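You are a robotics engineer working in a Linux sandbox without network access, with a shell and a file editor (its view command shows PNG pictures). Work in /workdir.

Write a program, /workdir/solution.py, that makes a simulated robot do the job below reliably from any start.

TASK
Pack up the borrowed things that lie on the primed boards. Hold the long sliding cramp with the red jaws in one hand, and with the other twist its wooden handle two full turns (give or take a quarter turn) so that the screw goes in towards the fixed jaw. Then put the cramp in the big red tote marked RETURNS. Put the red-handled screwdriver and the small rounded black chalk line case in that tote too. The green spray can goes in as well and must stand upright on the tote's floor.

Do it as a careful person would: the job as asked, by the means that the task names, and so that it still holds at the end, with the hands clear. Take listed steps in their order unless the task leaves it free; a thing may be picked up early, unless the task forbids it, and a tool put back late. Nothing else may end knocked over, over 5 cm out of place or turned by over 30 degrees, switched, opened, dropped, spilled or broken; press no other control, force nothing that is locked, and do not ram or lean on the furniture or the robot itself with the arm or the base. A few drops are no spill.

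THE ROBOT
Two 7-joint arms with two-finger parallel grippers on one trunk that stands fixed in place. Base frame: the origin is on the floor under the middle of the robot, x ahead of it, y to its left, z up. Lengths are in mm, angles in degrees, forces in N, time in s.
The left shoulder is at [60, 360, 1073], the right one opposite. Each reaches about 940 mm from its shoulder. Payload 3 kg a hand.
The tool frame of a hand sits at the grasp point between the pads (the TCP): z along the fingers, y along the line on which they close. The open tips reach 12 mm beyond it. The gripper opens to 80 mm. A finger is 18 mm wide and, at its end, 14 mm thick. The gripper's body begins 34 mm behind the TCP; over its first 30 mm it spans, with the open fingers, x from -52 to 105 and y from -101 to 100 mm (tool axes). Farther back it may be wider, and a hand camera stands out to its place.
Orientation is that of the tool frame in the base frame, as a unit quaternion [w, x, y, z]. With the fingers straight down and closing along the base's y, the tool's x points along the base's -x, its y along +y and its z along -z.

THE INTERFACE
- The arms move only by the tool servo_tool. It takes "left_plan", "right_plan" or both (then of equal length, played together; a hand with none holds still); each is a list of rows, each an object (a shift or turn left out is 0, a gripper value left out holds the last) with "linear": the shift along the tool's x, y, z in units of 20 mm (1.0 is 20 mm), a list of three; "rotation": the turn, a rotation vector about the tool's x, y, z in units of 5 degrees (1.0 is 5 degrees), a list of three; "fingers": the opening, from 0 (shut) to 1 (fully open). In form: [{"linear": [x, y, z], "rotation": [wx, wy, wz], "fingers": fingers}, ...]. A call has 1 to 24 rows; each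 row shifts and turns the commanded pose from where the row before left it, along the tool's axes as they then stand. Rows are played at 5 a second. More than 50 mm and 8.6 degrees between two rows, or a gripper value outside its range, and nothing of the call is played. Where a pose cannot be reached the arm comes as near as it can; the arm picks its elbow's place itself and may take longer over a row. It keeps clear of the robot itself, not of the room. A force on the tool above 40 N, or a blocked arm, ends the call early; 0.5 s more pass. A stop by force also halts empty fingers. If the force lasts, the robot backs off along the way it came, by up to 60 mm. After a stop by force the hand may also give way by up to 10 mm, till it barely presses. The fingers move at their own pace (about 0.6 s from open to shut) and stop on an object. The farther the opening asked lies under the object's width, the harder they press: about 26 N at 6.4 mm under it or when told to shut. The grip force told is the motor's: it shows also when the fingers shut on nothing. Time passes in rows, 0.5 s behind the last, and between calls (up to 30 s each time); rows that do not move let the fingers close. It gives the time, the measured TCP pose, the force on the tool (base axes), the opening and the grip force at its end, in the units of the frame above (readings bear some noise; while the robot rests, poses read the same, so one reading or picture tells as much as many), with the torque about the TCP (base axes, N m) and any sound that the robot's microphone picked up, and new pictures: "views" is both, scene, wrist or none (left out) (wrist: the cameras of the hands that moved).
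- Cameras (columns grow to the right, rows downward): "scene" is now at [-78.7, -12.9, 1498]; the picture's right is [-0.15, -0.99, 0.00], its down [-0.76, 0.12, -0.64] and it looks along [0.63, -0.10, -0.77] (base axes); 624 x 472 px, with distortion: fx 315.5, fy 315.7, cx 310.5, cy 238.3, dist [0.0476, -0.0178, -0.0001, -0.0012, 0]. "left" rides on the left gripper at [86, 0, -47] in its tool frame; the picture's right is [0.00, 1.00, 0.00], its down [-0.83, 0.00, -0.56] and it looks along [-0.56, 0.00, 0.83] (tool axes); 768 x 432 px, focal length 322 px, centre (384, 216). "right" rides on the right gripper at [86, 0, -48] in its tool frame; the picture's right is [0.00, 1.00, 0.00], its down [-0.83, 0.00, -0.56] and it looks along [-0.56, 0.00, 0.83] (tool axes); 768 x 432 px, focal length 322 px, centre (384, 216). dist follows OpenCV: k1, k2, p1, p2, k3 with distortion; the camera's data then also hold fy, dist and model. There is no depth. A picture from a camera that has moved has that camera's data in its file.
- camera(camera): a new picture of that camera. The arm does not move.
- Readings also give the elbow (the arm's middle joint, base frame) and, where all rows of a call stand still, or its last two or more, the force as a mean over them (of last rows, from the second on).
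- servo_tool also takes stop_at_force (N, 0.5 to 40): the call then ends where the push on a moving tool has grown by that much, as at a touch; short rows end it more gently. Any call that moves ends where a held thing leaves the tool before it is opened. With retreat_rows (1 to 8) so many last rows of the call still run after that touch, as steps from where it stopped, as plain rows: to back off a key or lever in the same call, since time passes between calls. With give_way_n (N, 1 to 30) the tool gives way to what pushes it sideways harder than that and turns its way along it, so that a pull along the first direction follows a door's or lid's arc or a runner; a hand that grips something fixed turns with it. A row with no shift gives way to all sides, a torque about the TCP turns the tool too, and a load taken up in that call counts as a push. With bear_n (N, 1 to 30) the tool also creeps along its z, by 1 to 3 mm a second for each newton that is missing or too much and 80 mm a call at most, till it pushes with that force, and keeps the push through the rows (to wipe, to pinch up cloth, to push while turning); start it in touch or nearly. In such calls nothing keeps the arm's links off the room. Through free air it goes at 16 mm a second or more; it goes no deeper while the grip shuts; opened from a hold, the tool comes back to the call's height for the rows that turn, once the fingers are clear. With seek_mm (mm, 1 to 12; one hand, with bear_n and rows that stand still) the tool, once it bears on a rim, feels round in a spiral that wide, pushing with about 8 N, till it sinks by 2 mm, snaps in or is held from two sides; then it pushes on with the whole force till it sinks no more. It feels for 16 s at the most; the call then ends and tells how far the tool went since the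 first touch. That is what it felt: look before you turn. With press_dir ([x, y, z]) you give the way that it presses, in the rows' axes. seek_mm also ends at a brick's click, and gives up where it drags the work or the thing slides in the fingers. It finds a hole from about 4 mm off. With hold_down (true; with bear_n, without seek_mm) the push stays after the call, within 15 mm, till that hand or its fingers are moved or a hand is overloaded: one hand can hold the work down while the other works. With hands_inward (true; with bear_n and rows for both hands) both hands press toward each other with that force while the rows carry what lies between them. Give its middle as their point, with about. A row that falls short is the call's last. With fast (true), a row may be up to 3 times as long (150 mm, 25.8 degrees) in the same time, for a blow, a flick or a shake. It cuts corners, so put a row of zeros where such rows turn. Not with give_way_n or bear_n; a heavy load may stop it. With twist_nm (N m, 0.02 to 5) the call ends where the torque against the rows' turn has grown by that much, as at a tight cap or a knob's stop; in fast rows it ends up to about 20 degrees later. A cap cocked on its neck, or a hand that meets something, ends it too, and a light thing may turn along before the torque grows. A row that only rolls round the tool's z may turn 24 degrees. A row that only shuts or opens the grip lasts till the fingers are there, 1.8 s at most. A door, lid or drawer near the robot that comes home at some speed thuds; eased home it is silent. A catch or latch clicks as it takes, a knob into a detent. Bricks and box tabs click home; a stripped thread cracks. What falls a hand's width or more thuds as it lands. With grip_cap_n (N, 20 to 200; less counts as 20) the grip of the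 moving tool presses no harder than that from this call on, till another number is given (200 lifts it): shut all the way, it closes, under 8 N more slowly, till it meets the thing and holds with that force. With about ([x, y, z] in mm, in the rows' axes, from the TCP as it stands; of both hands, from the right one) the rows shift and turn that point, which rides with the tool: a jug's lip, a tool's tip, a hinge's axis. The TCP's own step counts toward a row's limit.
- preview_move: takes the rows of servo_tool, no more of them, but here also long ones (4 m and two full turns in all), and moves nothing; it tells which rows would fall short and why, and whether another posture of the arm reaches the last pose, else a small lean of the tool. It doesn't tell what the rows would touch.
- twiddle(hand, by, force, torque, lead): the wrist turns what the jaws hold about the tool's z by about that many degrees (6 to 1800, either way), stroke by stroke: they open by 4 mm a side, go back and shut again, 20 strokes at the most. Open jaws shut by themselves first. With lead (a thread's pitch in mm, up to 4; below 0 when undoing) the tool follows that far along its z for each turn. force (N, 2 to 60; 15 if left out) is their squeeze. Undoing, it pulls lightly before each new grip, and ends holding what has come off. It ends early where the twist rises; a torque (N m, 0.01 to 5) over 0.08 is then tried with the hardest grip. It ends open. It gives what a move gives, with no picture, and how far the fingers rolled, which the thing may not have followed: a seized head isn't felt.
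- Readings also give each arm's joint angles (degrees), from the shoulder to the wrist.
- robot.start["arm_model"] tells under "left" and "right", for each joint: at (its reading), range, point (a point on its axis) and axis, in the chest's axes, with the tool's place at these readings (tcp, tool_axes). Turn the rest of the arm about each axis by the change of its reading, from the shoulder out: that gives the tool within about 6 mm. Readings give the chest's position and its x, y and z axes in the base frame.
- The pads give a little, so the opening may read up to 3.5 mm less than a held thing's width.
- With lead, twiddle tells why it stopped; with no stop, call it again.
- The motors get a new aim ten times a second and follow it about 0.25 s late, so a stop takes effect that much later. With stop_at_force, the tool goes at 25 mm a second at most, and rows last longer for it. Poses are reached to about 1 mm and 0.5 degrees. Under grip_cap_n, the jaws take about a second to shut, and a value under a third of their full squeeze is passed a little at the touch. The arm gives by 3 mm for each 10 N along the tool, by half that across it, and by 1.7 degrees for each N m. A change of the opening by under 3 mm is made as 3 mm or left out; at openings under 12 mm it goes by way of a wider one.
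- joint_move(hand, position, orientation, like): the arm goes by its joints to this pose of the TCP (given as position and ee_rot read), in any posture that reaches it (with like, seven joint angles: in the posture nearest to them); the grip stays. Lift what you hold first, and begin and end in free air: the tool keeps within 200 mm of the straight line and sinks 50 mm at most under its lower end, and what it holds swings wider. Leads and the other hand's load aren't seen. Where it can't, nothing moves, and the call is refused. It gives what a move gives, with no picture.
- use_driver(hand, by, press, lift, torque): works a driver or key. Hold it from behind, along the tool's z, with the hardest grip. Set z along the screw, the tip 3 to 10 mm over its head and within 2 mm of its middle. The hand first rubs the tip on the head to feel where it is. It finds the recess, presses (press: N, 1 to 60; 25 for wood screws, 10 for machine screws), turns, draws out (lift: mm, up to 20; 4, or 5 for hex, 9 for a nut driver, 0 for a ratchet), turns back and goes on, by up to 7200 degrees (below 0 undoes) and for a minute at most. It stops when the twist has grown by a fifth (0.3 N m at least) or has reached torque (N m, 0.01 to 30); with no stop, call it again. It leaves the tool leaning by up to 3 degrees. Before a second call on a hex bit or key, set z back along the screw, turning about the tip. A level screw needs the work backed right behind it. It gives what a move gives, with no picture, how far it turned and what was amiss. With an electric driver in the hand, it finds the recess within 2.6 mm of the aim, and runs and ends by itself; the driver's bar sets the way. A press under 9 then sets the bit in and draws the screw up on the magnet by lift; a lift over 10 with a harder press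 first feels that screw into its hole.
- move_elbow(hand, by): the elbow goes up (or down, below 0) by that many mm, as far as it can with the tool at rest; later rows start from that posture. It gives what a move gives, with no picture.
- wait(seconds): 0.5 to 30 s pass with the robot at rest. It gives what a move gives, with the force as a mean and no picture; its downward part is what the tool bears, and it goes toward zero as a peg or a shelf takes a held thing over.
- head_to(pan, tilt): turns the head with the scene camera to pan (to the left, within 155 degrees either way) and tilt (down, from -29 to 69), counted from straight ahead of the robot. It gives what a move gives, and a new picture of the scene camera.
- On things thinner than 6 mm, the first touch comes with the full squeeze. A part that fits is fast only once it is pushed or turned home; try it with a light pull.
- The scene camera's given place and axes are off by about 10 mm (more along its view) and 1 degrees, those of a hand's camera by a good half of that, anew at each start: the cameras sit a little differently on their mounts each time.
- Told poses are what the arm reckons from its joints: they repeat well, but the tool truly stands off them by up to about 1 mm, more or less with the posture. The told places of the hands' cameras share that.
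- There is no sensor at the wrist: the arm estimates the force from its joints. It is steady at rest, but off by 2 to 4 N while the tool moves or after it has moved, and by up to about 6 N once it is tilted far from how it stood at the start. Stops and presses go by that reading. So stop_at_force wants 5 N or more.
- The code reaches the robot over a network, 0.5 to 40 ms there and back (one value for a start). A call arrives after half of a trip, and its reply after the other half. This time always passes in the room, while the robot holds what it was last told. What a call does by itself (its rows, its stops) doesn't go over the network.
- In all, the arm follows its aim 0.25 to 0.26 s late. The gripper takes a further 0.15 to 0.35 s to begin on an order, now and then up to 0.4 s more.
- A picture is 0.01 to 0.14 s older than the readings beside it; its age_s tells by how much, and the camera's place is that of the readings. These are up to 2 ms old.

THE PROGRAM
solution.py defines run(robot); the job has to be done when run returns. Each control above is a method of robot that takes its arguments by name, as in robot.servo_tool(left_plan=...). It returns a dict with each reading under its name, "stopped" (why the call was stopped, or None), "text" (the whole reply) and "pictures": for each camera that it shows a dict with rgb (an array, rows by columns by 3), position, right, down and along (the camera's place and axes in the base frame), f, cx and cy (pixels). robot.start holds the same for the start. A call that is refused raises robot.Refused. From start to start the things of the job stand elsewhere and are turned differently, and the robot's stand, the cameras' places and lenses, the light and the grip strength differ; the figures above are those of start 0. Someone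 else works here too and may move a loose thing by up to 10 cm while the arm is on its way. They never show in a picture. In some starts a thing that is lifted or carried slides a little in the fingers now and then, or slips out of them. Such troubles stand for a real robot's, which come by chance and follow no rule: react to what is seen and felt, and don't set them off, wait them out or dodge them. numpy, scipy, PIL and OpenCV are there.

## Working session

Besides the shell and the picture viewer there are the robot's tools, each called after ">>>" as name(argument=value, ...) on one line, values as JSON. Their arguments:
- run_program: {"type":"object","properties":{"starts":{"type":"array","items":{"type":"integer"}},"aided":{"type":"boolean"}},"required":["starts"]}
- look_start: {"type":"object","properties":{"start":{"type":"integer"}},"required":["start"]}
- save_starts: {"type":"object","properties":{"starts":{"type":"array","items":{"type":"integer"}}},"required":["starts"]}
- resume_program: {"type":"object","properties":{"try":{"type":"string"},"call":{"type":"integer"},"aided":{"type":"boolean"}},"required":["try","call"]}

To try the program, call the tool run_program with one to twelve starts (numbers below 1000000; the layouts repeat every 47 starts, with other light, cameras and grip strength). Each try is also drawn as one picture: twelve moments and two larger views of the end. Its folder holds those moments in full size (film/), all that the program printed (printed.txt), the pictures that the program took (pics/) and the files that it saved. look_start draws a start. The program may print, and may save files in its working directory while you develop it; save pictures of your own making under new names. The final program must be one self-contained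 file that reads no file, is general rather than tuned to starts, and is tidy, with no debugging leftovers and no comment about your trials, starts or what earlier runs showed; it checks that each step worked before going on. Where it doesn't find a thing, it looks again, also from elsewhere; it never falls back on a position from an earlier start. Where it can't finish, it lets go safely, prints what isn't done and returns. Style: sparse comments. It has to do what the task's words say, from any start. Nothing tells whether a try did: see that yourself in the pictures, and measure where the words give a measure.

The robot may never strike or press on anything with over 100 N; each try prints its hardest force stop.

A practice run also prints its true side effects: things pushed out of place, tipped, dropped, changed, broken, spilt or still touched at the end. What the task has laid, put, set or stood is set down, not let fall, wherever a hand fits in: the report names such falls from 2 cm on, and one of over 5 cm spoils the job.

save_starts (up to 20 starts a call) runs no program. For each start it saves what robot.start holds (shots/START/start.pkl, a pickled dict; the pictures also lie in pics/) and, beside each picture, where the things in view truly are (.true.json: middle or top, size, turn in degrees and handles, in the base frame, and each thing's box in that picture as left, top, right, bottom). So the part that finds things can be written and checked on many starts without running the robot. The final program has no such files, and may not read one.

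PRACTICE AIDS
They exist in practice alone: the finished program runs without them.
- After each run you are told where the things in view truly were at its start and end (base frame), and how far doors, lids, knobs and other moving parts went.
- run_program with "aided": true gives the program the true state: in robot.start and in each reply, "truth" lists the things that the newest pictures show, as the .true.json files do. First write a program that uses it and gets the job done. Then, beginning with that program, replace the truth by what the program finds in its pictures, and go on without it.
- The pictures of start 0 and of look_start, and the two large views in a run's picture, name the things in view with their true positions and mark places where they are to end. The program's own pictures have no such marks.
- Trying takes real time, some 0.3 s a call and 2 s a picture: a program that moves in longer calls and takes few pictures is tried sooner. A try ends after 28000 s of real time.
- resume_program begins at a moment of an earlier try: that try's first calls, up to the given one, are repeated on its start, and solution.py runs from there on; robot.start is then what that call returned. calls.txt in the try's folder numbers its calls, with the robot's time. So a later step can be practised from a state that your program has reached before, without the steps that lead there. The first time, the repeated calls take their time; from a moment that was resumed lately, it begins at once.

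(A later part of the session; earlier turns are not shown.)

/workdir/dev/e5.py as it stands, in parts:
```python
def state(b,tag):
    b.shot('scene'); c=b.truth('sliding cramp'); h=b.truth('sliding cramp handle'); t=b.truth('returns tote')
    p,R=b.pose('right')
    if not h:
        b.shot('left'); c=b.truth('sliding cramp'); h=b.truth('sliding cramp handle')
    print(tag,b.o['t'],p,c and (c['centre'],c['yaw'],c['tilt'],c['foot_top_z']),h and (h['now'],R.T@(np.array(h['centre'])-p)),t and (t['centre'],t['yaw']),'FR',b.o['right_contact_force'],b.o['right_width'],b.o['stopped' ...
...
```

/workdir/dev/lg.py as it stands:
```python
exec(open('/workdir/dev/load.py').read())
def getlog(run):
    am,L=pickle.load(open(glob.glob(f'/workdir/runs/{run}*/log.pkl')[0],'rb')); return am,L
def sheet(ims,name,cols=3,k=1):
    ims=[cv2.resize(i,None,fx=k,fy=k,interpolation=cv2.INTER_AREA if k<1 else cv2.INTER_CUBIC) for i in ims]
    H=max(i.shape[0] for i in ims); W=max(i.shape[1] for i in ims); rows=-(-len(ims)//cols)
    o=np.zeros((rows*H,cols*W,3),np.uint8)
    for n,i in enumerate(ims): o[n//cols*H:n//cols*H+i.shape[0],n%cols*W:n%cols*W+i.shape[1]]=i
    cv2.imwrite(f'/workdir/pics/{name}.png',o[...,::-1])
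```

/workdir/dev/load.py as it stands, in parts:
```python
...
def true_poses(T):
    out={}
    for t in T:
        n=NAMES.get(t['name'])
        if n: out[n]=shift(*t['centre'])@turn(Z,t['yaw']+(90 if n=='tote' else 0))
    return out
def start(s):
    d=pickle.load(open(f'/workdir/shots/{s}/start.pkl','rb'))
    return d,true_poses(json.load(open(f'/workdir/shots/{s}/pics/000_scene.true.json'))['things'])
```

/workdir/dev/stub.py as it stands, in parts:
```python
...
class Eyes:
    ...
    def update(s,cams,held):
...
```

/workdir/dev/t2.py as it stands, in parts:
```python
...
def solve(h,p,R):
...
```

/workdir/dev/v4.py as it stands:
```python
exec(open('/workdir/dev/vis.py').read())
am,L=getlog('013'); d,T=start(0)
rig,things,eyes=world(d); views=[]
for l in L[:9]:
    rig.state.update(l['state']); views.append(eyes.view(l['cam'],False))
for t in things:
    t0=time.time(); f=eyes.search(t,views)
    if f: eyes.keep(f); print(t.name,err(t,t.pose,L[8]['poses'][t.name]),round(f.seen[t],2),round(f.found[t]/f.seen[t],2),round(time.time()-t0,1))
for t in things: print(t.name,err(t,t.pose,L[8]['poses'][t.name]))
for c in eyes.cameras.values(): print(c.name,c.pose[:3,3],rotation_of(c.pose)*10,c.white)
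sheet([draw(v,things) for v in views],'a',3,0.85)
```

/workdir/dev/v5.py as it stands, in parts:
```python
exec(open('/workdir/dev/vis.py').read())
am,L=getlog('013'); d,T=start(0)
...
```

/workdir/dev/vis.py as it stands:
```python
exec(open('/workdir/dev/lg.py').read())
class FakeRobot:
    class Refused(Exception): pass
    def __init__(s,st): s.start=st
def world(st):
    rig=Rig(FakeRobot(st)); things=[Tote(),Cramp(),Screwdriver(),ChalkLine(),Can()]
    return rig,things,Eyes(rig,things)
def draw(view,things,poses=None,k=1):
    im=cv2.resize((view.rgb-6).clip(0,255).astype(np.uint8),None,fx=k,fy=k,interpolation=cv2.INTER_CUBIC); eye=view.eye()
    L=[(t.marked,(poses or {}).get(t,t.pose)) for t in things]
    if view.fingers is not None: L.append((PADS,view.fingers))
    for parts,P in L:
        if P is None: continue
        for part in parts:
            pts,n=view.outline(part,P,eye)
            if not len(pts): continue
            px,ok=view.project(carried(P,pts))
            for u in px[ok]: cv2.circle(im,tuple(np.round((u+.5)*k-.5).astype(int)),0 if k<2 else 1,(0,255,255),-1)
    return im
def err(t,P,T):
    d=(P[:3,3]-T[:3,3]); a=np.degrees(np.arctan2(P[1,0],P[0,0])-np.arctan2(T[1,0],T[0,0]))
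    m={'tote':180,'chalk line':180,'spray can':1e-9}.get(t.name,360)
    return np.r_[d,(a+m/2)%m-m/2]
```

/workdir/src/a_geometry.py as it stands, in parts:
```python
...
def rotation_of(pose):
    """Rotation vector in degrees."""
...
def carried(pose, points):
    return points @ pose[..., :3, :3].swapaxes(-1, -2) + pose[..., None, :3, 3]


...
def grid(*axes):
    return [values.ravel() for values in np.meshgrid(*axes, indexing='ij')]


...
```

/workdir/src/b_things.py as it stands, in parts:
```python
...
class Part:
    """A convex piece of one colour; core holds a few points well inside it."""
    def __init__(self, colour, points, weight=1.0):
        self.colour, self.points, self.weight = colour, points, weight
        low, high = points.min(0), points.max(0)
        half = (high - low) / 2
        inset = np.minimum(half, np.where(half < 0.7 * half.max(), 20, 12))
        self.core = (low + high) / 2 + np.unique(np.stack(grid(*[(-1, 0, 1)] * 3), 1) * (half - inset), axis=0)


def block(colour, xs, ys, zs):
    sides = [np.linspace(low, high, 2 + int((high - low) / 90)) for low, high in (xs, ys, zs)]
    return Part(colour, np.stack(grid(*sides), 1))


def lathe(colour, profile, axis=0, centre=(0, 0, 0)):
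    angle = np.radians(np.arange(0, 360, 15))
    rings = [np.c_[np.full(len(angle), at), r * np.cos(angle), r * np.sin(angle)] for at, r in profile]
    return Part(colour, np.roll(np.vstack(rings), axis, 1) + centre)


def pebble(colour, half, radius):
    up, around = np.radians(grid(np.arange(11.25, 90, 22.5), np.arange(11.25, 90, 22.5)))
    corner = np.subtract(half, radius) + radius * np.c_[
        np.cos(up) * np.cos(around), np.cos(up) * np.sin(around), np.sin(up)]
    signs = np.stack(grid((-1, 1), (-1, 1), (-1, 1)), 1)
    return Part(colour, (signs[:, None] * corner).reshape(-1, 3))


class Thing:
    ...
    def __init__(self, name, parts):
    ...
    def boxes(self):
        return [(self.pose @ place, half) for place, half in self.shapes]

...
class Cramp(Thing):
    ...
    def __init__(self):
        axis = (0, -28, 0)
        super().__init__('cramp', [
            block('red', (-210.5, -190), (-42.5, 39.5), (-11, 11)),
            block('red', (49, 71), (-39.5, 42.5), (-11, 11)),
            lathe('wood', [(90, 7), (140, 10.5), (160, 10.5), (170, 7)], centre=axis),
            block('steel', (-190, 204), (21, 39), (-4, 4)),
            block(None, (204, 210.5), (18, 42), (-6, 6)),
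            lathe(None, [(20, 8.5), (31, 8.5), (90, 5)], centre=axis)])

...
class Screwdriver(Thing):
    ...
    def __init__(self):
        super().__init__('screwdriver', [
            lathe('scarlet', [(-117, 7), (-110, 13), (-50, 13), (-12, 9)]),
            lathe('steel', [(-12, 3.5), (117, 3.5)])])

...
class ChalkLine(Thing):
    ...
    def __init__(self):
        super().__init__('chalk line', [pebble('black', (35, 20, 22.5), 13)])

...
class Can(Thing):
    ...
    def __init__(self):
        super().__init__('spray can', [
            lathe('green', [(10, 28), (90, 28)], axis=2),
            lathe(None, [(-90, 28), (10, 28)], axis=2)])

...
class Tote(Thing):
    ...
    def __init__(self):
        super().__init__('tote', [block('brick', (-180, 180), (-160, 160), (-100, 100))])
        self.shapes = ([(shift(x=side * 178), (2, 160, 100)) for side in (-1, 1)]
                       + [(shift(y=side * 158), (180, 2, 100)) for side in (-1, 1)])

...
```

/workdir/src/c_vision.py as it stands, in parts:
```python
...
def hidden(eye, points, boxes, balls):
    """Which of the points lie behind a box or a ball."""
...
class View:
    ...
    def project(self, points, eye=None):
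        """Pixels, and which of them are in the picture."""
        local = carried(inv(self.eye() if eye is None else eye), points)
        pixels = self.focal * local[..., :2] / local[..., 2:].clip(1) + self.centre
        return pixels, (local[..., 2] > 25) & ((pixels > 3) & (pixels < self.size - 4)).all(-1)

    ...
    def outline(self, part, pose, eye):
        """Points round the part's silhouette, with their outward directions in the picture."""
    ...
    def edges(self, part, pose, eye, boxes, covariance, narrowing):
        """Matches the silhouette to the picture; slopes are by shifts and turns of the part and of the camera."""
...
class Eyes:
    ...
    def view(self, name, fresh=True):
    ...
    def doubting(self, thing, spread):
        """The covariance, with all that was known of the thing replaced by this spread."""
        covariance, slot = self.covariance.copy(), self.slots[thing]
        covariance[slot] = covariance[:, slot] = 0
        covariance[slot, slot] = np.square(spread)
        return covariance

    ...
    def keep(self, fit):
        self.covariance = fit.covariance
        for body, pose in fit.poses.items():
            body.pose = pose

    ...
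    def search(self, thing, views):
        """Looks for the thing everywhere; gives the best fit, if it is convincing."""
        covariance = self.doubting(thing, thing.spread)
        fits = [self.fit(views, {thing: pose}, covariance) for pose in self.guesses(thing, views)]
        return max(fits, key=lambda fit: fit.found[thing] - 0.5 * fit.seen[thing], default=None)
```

View /workdir/pics/a.png

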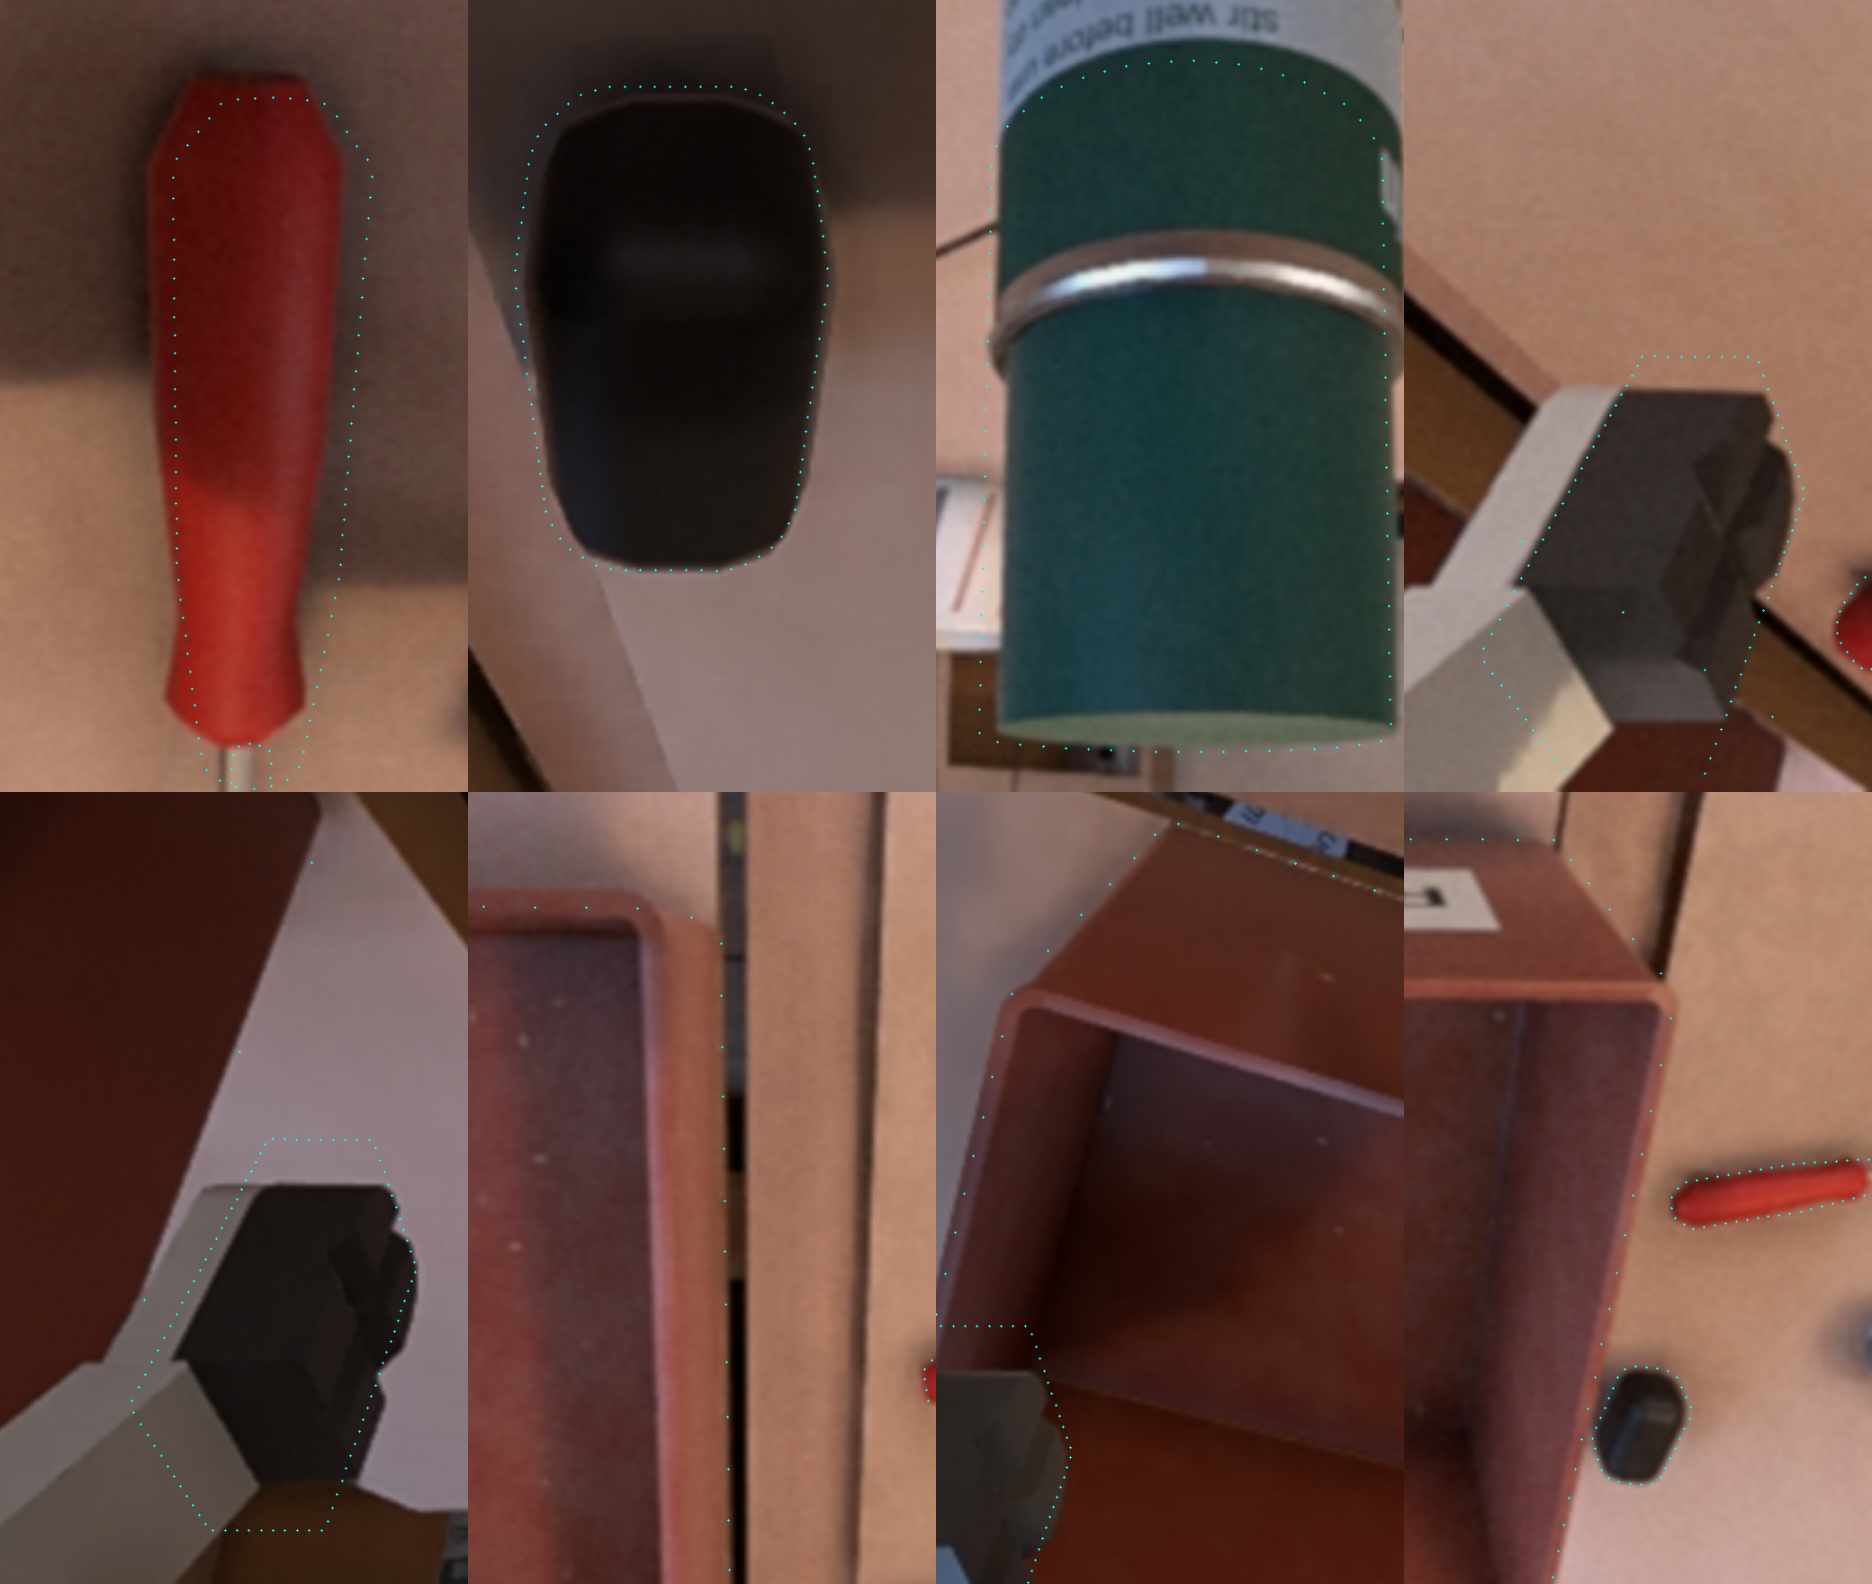

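```bash
cd /workdir; cat > dev/shape.py <<'E'
exec(open('/workdir/dev/vis.py').read())
def truth_of(st):
    T=st['truth']; T=T['things'] if isinstance(T,dict) else T
    return true_poses(T)
def rbox(levels,r):
    a=np.radians([0,45,90]); out=[]
    for z,hx,hy in levels:
        for sx in(-1,1):
            for sy in(-1,1): out+=[[sx*(hx-r+r*np.cos(t)),sy*(hy-r+r*np.sin(t)),z] for t in a]
            out+=[[sx*hx,y*hy,z] for y in(-.4,0,.4)]+[[x*hx,sx*hy,z] for x in(-.4,0,.4)]
    return np.array(out)
def pad(p,s): return np.array([[x*a,s*y,z] for x in(-1,1) for a,ys,z in((p[0],(p[1],p[2]),p[3]),(p[0],(p[1],),p[7]),(p[4],(p[1],p[5]),p[6])) for y in ys])
SH={ 'pad':([8.5,40,47.5,-8.5,7,47,8.5,4],None),
 ('chalk line',0):([35,20,22.5,13],lambda p:pebble('black',p[:3],p[3]).points),
 ('spray can',0):([7,28,90,26.5],lambda p:lathe('green',[p[:2],p[2:]],axis=2).points),
 ('screwdriver',0):([-117,8,-108,13,-70,12.5,-18,9.5],lambda p:lathe('r',np.reshape(p,(-1,2))).points),
 ('screwdriver',1):([3],lambda p:lathe('r',[(-18,p[0]),(117,p[0])]).points),
 ('tote',0):([180,160,182,162,101,8],lambda p:rbox([(-100,p[0],p[1]),(p[4],p[2],p[3])],p[5])),
 ('cramp',0):([-210.5,-190,-42.5,39.5,11],lambda p:np.stack(grid(p[:2],p[2:4],(-p[4],p[4])),1)),
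 ('cramp',1):([49,71,-39.5,42.5,11],lambda p:np.stack(grid(p[:2],p[2:4],(-p[4],p[4])),1)),
 ('cramp',2):([90,7,140,10.5,160,10.5,170,7],lambda p:lathe('w',np.reshape(p,(-1,2)),centre=(0,-28,0)).points),
 ('cramp',3):([21,39,4],lambda p:block('s',(-190,204),p[:2],(-p[2],p[2])).points)}
off={}; n=0
for k,(p,_) in SH.items(): off[k]=np.arange(len(p))+n; n+=len(p)
th0=np.concatenate([p for p,_ in SH.values()]).astype(float); th=th0.copy()
sets=[]
for s in range(0,47,2):
    d,T=start(s); sets.append((d,[([(d,c) for c in('left','right')],T)]))
for run,s,groups in eval(sys.argv[1]):
    am,L=getlog(run); d,T=start(s%47); G=[]
    for g,names in groups: G.append(([(L[i]['state'],L[i]['cam']) for i in g],{k:v for i in g for k,v in truth_of(L[i]['state']).items() if not names or k in names}))
    sets.append((d,G))
for it in range(5):
    H=np.eye(n)/3**2; b=H@(th0-th); stats={}
    PADS=[Part('black',pad(th[off['pad']],s)) for s in(-1,1)]
    for d,G in sets:
        rig,things,eyes=world(d); N={t.name:t for t in things}
        for k,(p,f) in SH.items():
            if f: N[k[0]].parts[k[1]].points=f(th[off[k]])
        sig=lambda t:{'tote':[.3,.3,.3,.03,.03,.2],'cramp':[.4,.4,.4,.3,1.5,.3],'screwdriver':[.6,.6,.5,.1,1,.4]}.get(t.name,[.4,.4,.4,.1,.1,.3])
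        # columns: shape, mounts, then things per group
        m=n+18+30*len(G); A=np.zeros((m,m)); r=np.zeros(m); A[n:n+18,n:n+18]=inv(eyes.covariance[:18,:18]); VV=[]
        for views,T in G:
            vs=[]
            for st,c in views: rig.state.update(st); vs.append(eyes.view(c,False))
            for t in things: t.pose=T.get(t.name); eyes.covariance=eyes.doubting(t,sig(t))
            eyes.keep(eyes.fit(vs,{t:t.pose for t in things if t.pose is not None},eyes.covariance)); VV.append((vs,{t:t.pose for t in things},T))
        mu=np.concatenate([np.r_[c.pose[:3,3],rotation_of(c.pose)] for c in eyes.cameras.values()]); r[n:n+18]=-A[n:n+18,n:n+18]@mu
        for gi,(vs,poses,T) in enumerate(VV):
            for t in things: t.pose=poses[t]
            for ti,t in enumerate(things):
                sl=n+18+30*gi+6*ti+np.arange(6); A[sl,sl]=1/np.square(sig(t))
                if t.pose is not None: D=inv(T[t.name])@t.pose; r[sl]=-A[sl,sl]*np.r_[D[:3,3],rotation_of(D)]
            for v in vs:
                jobs=[(k,N[k[0]].parts[k[1]],N[k[0]].pose,f,N[k[0]]) for k,(p,f) in SH.items() if f and N[k[0]].pose is not None]
                if v.fingers is not None: jobs+=[('pad',P,v.fingers,(lambda p,s=s:pad(p,s)),None) for P,s in zip(PADS,(-1,1))]
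                for k,part,pose,f,t in jobs:
                    eye=v.eye(); e=v.edges(part,pose,eye,eyes.boxes(t) if t else None,np.eye(12)*(.3 if it<2 else .01),.2)
                    if not e: continue
                    pts,nm=v.outline(part,pose,eye); px,keep=v.project(carried(pose,pts),eye)
                    if t: keep&=~hidden(eye[:3,3],carried(pose,pts),eyes.boxes(t),v.robot_balls)
                    nm=nm[keep]; p=th[off[k]]; fr=carried(inv(eye)@pose,part.points)[:,2]>25
                    h=lambda p:(v.project(carried(pose,f(p)[fr]),eye)[0]@nm.T).max(0)
                    J=np.stack([(h(p+.3*u)-h(p-.3*u))/.6 for u in np.eye(len(p))],1)
                    cols=np.r_[off[k],n+eyes.slots[v.camera]]; J=np.hstack([J,e.slopes[:,6:]])
                    if t: cols=np.r_[cols,n+18+30*gi+6*things.index(t)+np.arange(6)]; J=np.hstack([J,e.slopes[:,:6]])
                    w=e.found/e.noise**2/(1+(1.5*e.misses/e.reach)**2)**2
                    A[np.ix_(cols,cols)]+=J.T*w@J; r[cols]+=J.T*w@e.misses
                    stats.setdefault(k,[]).append((e.found.mean(),np.median(np.abs(e.misses))))
        K=np.linalg.solve(A[n:,n:],np.c_[A[n:,:n],r[n:]]); H+=A[:n,:n]-A[:n,n:]@K[:,:-1]; b+=r[:n]-A[:n,n:]@K[:,-1]
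    th+=np.linalg.solve(H,b); sd=np.sqrt(np.diag(inv(H)))
    if it in(2,4):
        for k in SH: print(k,th[off[k]],'sd',sd[off[k]],(np.mean(stats[k],0)*100).round())
E
time python3 dev/shape.py "[('013',0,[(range(1,9),None),([10],None),([24],['screwdriver']),([38],['chalk line']),([44,46],['chalk line']),([53],['spray can'])])]"
```

```text
pad [ 7.3 39.3 47.5 -5.7  7.  51.6 11.3  5.3] sd [0.3 0.1 0.2 0.2 0.2 0.2 0.2 2.8] [91. 89.]
('chalk line', 0) [34.5 19.5 22.4 15. ] sd [0.1 0.1 0.2 0.3] [99. 24.]
('spray can', 0) [ 8.7 27.8 89.6 26. ] sd [0.2 0.1 0.2 0.1] [90. 27.]
('screwdriver', 0) [-117.     6.7 -107.6   12.5  -70.6   12.7  -18.1    8.2] sd [0.3 0.4 0.8 0.3 2.7 0.3 0.2 0.3] [99. 25.]
('screwdriver', 1) [1.6] sd [0.1] [88. 51.]
('tote', 0) [178.8 158.5 181.6 162.   99.1   8.7] sd [0.1 0.1 0.2 0.1 0.2 0.4] [94. 22.]
('cramp', 0) [-209.8 -189.4  -41.7   41.9    9.8] sd [0.2 0.2 0.3 0.2 0.2] [95. 27.]
('cramp', 1) [ 49.5  70.9 -41.4  42.3  10.3] sd [0.2 0.2 0.3 0.1 0.3] [94. 24.]
('cramp', 2) [ 90.9   6.3 139.5  10.9 163.2   9.7 169.8   5.5] sd [0.4 0.5 2.8 0.4 1.2 0.5 0.5 0.7] [98. 25.]
('cramp', 3) [22.3 37.8  1.4] sd [0.2 0.1 0.4] [89. 45.]
pad [ 7.  39.3 47.3 -5.7  7.1 52.  11.3  4.1] sd [0.4 0.1 0.2 0.2 0.2 0.4 0.2 3. ] [89. 92.]
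('chalk line', 0) [34.5 19.5 22.4 15.1] sd [0.1 0.1 0.2 0.3] [99. 25.]
('spray can', 0) [ 8.7 27.8 89.6 26. ] sd [0.2 0.1 0.2 0.1] [90. 26.]
('screwdriver', 0) [-117.     6.6 -107.2   12.6  -70.4   12.5  -18.2    8.2] sd [0.3 0.4 0.8 0.3 2.8 0.3 0.2 0.3] [99. 19.]
('screwdriver', 1) [1.5] sd [0.1] [89. 52.]
('tote', 0) [178.8 158.5 181.7 162.   99.    8.7] sd [0.1 0.1 0.2 0.1 0.2 0.4] [94. 22.]
('cramp', 0) [-209.8 -189.4  -41.7   41.9    9.8] sd [0.2 0.2 0.3 0.2 0.2] [95. 23.]
('cramp', 1) [ 49.5  70.9 -41.4  42.2  10.4] sd [0.2 0.2 0.3 0.1 0.3] [94. 24.]
('cramp', 2) [ 91.    6.2 139.8  10.8 163.1   9.7 169.8   5.5] sd [0.4 0.6 2.8 0.4 1.2 0.5 0.4 0.6] [98. 25.]
('cramp', 3) [22.4 37.7  1.2] sd [0.2 0.1 0.4] [89. 40.]
real	0m52.675s
user	0m47.655s
sys	0m5.680s
```

```bash
cd /workdir; python3 - <<'E'
s=open('/workdir/src/b_things.py').read()
s=s.replace("block('red', (-210.5, -190), (-42.5, 39.5), (-11, 11))","block('red', (-210, -189.5), (-42, 42), (-10.3, 10.3))")
s=s.replace("block('red', (49, 71), (-39.5, 42.5), (-11, 11))","block('red', (49.5, 71), (-42, 42), (-10.5, 10.5))")
s=s.replace("[(90, 7), (140, 10.5), (160, 10.5), (170, 7)]","[(90.5, 7), (140, 10.7), (163, 10), (170, 5.5)]")
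s=s.replace("[(-117, 7), (-110, 13), (-50, 13), (-12, 9)]","[(-117, 6.6), (-107, 12.7), (-70, 12.6), (-18, 8.2)]").replace("[(-12, 3.5), (117, 3.5)]","[(-18, 2.5), (117, 2.5)]")
s=s.replace("(35, 20, 22.5), 13","(34.6, 19.6, 22.4), 15")
s=s.replace("[(10, 28), (90, 28)]","[(8.5, 28), (89.7, 26)]").replace("(10, 28)], axis","(8.5, 28)], axis")
s=s.replace('''        super().__init__('tote', [block('brick', (-180, 180), (-160, 160), (-100, 100))])
''','''        foot, rim = pebble(None, (179, 158.5, 9), 9).points, pebble(None, (182, 162, 9), 9).points
        corners = np.vstack([foot * (1, 1, 0) - 100 * Z, rim * (1, 1, 0) + 99 * Z])
        walls = block(None, (-176, 176), (-156, 156), (-99, 99)).points
        super().__init__('tote', [Part('brick', np.vstack([np.unique(corners, axis=0), walls]))])
''')
s=s[:s.index("PADS =")]+'''PADS = [Part('black', np.array([[x, side * y, z] for x in (-7.1, 7.1) for y, z in (
    (39.3, -5.7), (47.3, -5.7), (39.3, 11.3), (52, 11.3))])) for side in (-1, 1)]
'''
open('/workdir/src/b_things.py','w').write(s)
E
python3 dev/v4.py; cat > dev/v6.py <<'E'
exec(open('/workdir/dev/vis.py').read())
ims=[]
for s in range(int(sys.argv[1]),47,int(sys.argv[2])):
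    d,T=start(s); rig,things,eyes=world(d); views=[eyes.view(c,False) for c in ('scene','left','right')]; o=''; t0=time.time(); R={}
    for t in things:
        f=eyes.search(t,views)
        if f and f.found[t]>.5*f.seen[t]: eyes.keep(f)
        R[t]=f
    for t in things:
        f=R[t]; o+=f' | {err(t,t.pose,T[t.name]).round().astype(int)} {f.seen[t]:.1f} {f.found[t]/f.seen[t]:.2f}' if t.pose is not None else ' | NONE'
    print(s,o,round(time.time()-t0))
    ims+=[draw(v,things,k=2)[600:,300:620] for v in views[1:]]
sheet(ims[:24],'a',6)
E
(python3 dev/v6.py 1 2 > /tmp/o1 &  python3 dev/v6.py 0 2; wait; cat /tmp/o1)
```

```text
tote [-0.5  0.7 -0.4  0.1] 6.1 0.89 1.8
cramp [-0.3  0.1 -0.7  0.4] 19.21 0.84 5.5
screwdriver [-0.2 -0.3 -1.3 -0.1] 17.62 0.84 1.6
chalk line [-0.1  0.1 -2.4  0.1] 9.0 1.0 1.4
spray can [-0.4  0.1 -1.5 -0. ] 8.14 0.85 0.5
tote [-0.5  0.6 -0.5  0.1]
cramp [-0.5  0.  -0.8  0.4]
screwdriver [-0.2 -0.3 -1.6 -0.1]
chalk line [-0.1  0.1 -2.3  0.1]
spray can [-0.4  0.1 -1.5 -0. ]
scene [ 1.5  1.1 -0.4] [-1.5  5.1 -6. ] [192.3 161.9 144.5]
right [-2.2  3.2  4.7] [ 0.6  1.8 -6. ] [199.8 158.5 140. ]
left [-1.  -0.3 -5.1] [-2.9 -1.3  0.1] [163.  130.8 114.7]
0  | [-1 -1  0  0] 2.4 0.93 | [-1  1 -1  0] 6.6 0.86 | [-1 -1 -1  0] 6.0 0.85 | [-2 -1  0  0] 3.0 1.00 | [-1 -1 -1  0] 3.0 0.91 3
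2  | [0 0 0 0] 1.9 0.94 | [-1 -1 -2  0] 6.3 0.90 | [-1  0  0  1] 6.0 0.94 | [-1  0  1  1] 3.0 1.00 | [-1  0  0  0] 3.0 0.95 4
4  | [-1 -2  1  0] 2.4 0.92 | [ 1 -1  2  0] 5.7 0.82 | [ 1 -1  0  0] 6.0 0.88 | [ 0 -2  0 -1] 3.0 1.00 | [ 0 -2  0  0] 2.6 0.92 4
6  | [1 0 0 0] 2.2 0.89 | [ 1  1 -1  0] 5.8 0.84 | [ 2 -1 -1  0] 6.0 0.91 | [2 0 0 1] 3.0 0.88 | [2 0 0 0] 3.0 0.88 4
8  | [25 -8 -2  0] 2.6 0.72 | [ 8 -8  2  1] 8.5 0.62 | [ 7 -3  0  0] 6.0 0.51 | [ 6 -4  3  0] 3.0 0.75 | [10 -1  4  0] 3.0 0.75 4
10  | [1 0 1 0] 2.1 0.97 | [ 1 -1 -1  0] 7.6 0.94 | [ 2  0 -1  1] 6.0 0.59 | [ 1 -1 -1  0] 2.0 0.92 | [1 0 0 0] 2.7 0.85 4
12  | [ 4 -2  0  0] 2.2 0.93 | [4 0 0 0] 4.0 0.91 | [ 4 -1  0  0] 5.3 0.85 | [ 4 -3 -2  1] 3.0 0.99 | [ 7 -2  0  0] 3.0 0.92 3
14  | [ 2 -2  1  0] 2.2 0.95 | [ 3 -1  0  0] 7.1 0.92 | [ 3 -1  0  0] 5.5 0.74 | [ 3 -1  0 -1] 2.6 0.99 | [ 4 -2  0  0] 3.0 0.92 4
16  | [ 0 -1  0  0] 2.3 0.94 | [ 1  1 -1  0] 6.3 0.81 | [ 1  0 -1  0] 6.0 0.80 | [ 1  0 -1  0] 3.0 1.00 | [ 3  0 -1  0] 3.0 0.91 3
18  | [-1  0  0  0] 2.1 0.95 | [0 1 0 0] 5.6 0.91 | [ 0  0  0 -1] 5.5 0.87 | [0 0 0 1] 2.5 1.00 | [1 0 0 0] 3.0 0.85 4
20  | [26 -1 -1  0] 2.6 0.78 | NONE | [13 -1 -5  1] 6.0 0.72 | [15  3  1  1] 3.0 0.76 | [16  4  2  0] 2.9 0.82 4
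22  | [23 -4  0  0] 2.4 0.78 | [ 6 -3  9 -1] 4.8 0.78 | [ 9 -1 -2  1] 6.0 0.78 | [14 -2  0  1] 3.0 0.78 | [16  2  1  0] 3.0 0.71 5
24  | [29 -5  0  0] 2.4 0.74 | [11 -6  2  1] 8.2 0.64 | [16 -4  0  1] 6.0 0.64 | NONE | [11  2  4  0] 3.0 0.84 5
26  | [9 0 0 0] 2.6 0.85 | NONE | [1 0 2 0] 5.9 0.89 | [1 1 0 0] 3.0 0.92 | [4 2 0 0] 3.0 0.89 3
28  | [ 7 -1 -1  0] 2.6 0.83 | [6 1 0 0] 8.7 0.82 | [6 1 0 0] 6.0 0.71 | [-10   2  -5   3] 3.0 0.59 | [11  3  4  0] 2.2 0.95 3
30  | [ 9 -1  0  0] 2.5 0.86 | [ 4 -3  1  1] 6.1 0.94 | [ 5  0 -1  0] 6.0 0.83 | [ 5  1  2 -1] 3.0 0.99 | [5 1 0 0] 3.0 0.85 3
32  | [ 6 -2  0  0] 2.5 0.84 | [ 3 -2  0  0] 4.0 0.90 | [ 3 -1  0  0] 6.0 0.92 | [ 3 -2  0  1] 3.0 0.89 | [ 4 -2 -1  0] 3.0 0.89 4
34  | [2 0 1 0] 2.2 0.94 | [2 1 1 0] 4.0 0.94 | [ 2  1 -1  1] 5.3 0.66 | [ 2  0  1 -1] 3.0 1.00 | [3 1 1 0] 3.0 0.93 3
36  | [5 0 0 0] 2.2 0.97 | [ 4 -2  1  0] 4.5 0.95 | [ 4 -1  0  0] 5.6 0.88 | [ 4  0  0 -1] 3.0 1.00 | [8 1 0 0] 3.0 0.86 3
38  | [30 -2 -1  0] 2.5 0.75 | [15 -3  0  1] 10.0 0.68 | [16 -1 -2  0] 6.0 0.67 | [16 -1  2  1] 3.0 0.68 | [15  9  5  0] 2.5 0.91 4
40  | [-1 -5  1  0] 2.4 0.85 | [ 0 -3  1  0] 9.7 0.88 | [ 1 -3  0  0] 6.0 0.98 | [ 1 -4 -1  0] 3.0 1.00 | [ 3 -4 -1  0] 2.6 0.93 4
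42  | [14 -8 -1  0] 2.3 0.79 | [ 5 -9  0  1] 4.8 0.73 | [ 2 -6  1  1] 6.0 0.81 | [ 6 -5 -5  0] 3.0 1.00 | NONE 3
44  | [28  2  0  1] 2.5 0.79 | [11 -5  4  2] 5.4 0.88 | [9 1 1 1] 6.0 0.61 | [15  6  1  3] 3.0 0.70 | [18 11 -4  0] 3.0 0.75 2
46  | [ 7 -2  0  0] 2.6 0.85 | [ 4 -2  0  0] 6.2 0.95 | [ 5 -2  0  1] 6.0 0.84 | [ 4 -1  1 -1] 2.5 0.91 | [ 8 -1 -2  0] 3.0 0.95 3
1  | [28 -4 -1  0] 2.5 0.75 | NONE | NONE | [23  0 -4  2] 3.0 0.74 | [17  3  6  0] 2.4 0.90 3
3  | [26 -1 -1  0] 2.6 0.71 | [15 -2  0  1] 6.9 0.76 | [17  3 -4  0] 6.0 0.68 | [13  0 -1  0] 3.0 0.77 | [-1  2  4  0] 3.0 0.60 5
5  | [25 -6  0  0] 2.3 0.73 | [11 -6  1  1] 7.5 0.82 | [11 -5  1  0] 6.0 0.87 | [24 -3 -3  0] 3.0 1.00 | [22  0  0  0] 2.0 0.91 4
7  | [ 1 -1  1  0] 2.1 0.92 | [ 2 -2  0  0] 5.7 0.88 | [ 2 -1 -1  0] 4.4 0.83 | [ 3 -2  0  0] 3.0 0.97 | [ 3 -2  0  0] 3.0 0.86 4
9  | [ 33 -18  -1 -90] 2.3 0.64 | NONE | [ 8  1 -2  0] 6.0 0.53 | NONE | [8 2 0 0] 3.0 0.62 4
11  | [18 -3 -1  0] 2.5 0.70 | [15  9  1 -2] 6.5 0.76 | [10  2  1  2] 6.0 0.53 | [19  0 -1 -1] 3.0 0.70 | [7 3 6 0] 3.0 0.81 4
13  | [18  4 -1  1] 2.5 0.83 | [12  2 -1  1] 9.2 0.79 | NONE | [16  5  0 -7] 3.0 0.60 | [23  8  1  0] 2.0 0.86 4
15  | [16 -1 -1  0] 2.3 0.82 | [15 -4  2 -1] 5.3 0.67 | NONE | NONE | [16 -3 -1  0] 3.0 0.63 4
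17  | [-1 -1 -1  0] 2.4 0.97 | [0 0 0 0] 7.9 0.83 | [ 1  0 -1  0] 6.0 0.90 | [-2 -1  0 -1] 2.9 0.99 | [ 2  0 -1  0] 3.0 0.84 3
19  | [40 -9 -1  0] 2.2 0.75 | [ 23 -11  -1   0] 5.3 0.67 | [19 -8  1  2] 5.6 0.65 | NONE | [ 9 -9 -5  0] 3.0 0.56 3
21  | [-1 -1  0  0] 2.5 0.96 | NONE | [-1 -1  0  0] 5.7 0.86 | [-1 -2  1  0] 3.0 1.00 | [ 1 -1 -1  0] 3.0 0.75 3
23  | [-1 -2  0  0] 1.8 0.93 | [ 0 -1 -1  0] 7.5 0.78 | [ 1 -1 -1  0] 3.5 0.71 | [ 0 -2  0  0] 2.8 0.99 | [ 1 -1  0  0] 2.5 0.83 3
25  | [-1 -2  1  0] 2.1 0.94 | NONE | [ 2 -2 -1  0] 5.4 0.82 | [ 1 -2  0 -1] 3.0 0.96 | [ 1 -2  1  0] 3.0 0.85 4
27  | [34 -8  1 -1] 2.5 0.79 | [ 9 -5  5  1] 8.5 0.82 | [13 -4 -2  1] 6.0 0.74 | [13 -4 -1  0] 3.0 1.00 | [35 -6 -3  0] 3.0 0.75 4
29  | [ 0 -3  0  0] 2.5 0.89 | [ 3 -2 -1  0] 7.5 0.86 | [ 3 -3 -1  0] 6.0 0.93 | NONE | [ 4 -3 -1  0] 3.0 0.92 3
31  | [ 0 -3  0  0] 2.4 0.95 | [ 2 -2  0  0] 5.9 0.86 | [ 2 -2 -1  0] 6.0 0.79 | [ 2 -3  0  1] 3.0 0.99 | [ 4 -3 -1  0] 2.8 0.85 3
33  | [29  3 -2  0] 2.5 0.75 | [16  1  2  1] 9.0 0.73 | [17  3 -3  1] 6.0 0.75 | [  1 738  -1  -2] 2.0 0.56 | [10  8  6  0] 3.0 0.65 4
35  | [ 1 -1  0  0] 2.1 0.87 | [ 1  0 -1  0] 6.4 0.92 | [ 2 -1 -1  0] 6.0 0.79 | [ 1 -1  0  0] 2.6 1.00 | [ 2 -1  0  0] 3.0 0.78 4
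37  | [ 2 -2  1  0] 2.4 0.89 | [ 2 -3  1  1] 5.9 0.78 | [ 3 -2 -1  1] 5.9 0.90 | [ 4 -2  2  0] 3.0 1.00 | [ 4 -1  0  0] 3.0 0.81 4
39  | [ 2 -3  0  0] 2.4 0.88 | [ 0 -3  0  0] 4.0 0.95 | [ 1 -1 -1  0] 4.9 0.87 | [ 0 -2 -1 -1] 3.0 1.00 | [ 1 -1 -2  0] 3.0 0.85 3
41  | [-4 -3  0  0] 2.4 0.81 | [ 0 -1  1  0] 5.6 0.82 | [-1 -2  0  0] 6.0 0.86 | [ 0 -1  0  0] 3.0 1.00 | [ 0 -2  0  0] 2.1 0.85 3
43  | [1 0 1 0] 2.3 0.90 | [1 0 0 0] 6.6 0.86 | [ 2 -1  0  0] 6.0 0.88 | [1 0 1 0] 3.0 0.95 | [2 0 1 0] 2.9 0.92 4
45  | [-1 -1  0  0] 2.1 0.95 | [-1  0  0  0] 4.7 0.95 | [-1  0 -1  0] 5.4 0.93 | [-1  0  0  0] 3.0 1.00 | [ 0 -1 -1  0] 2.8 0.88 4
```

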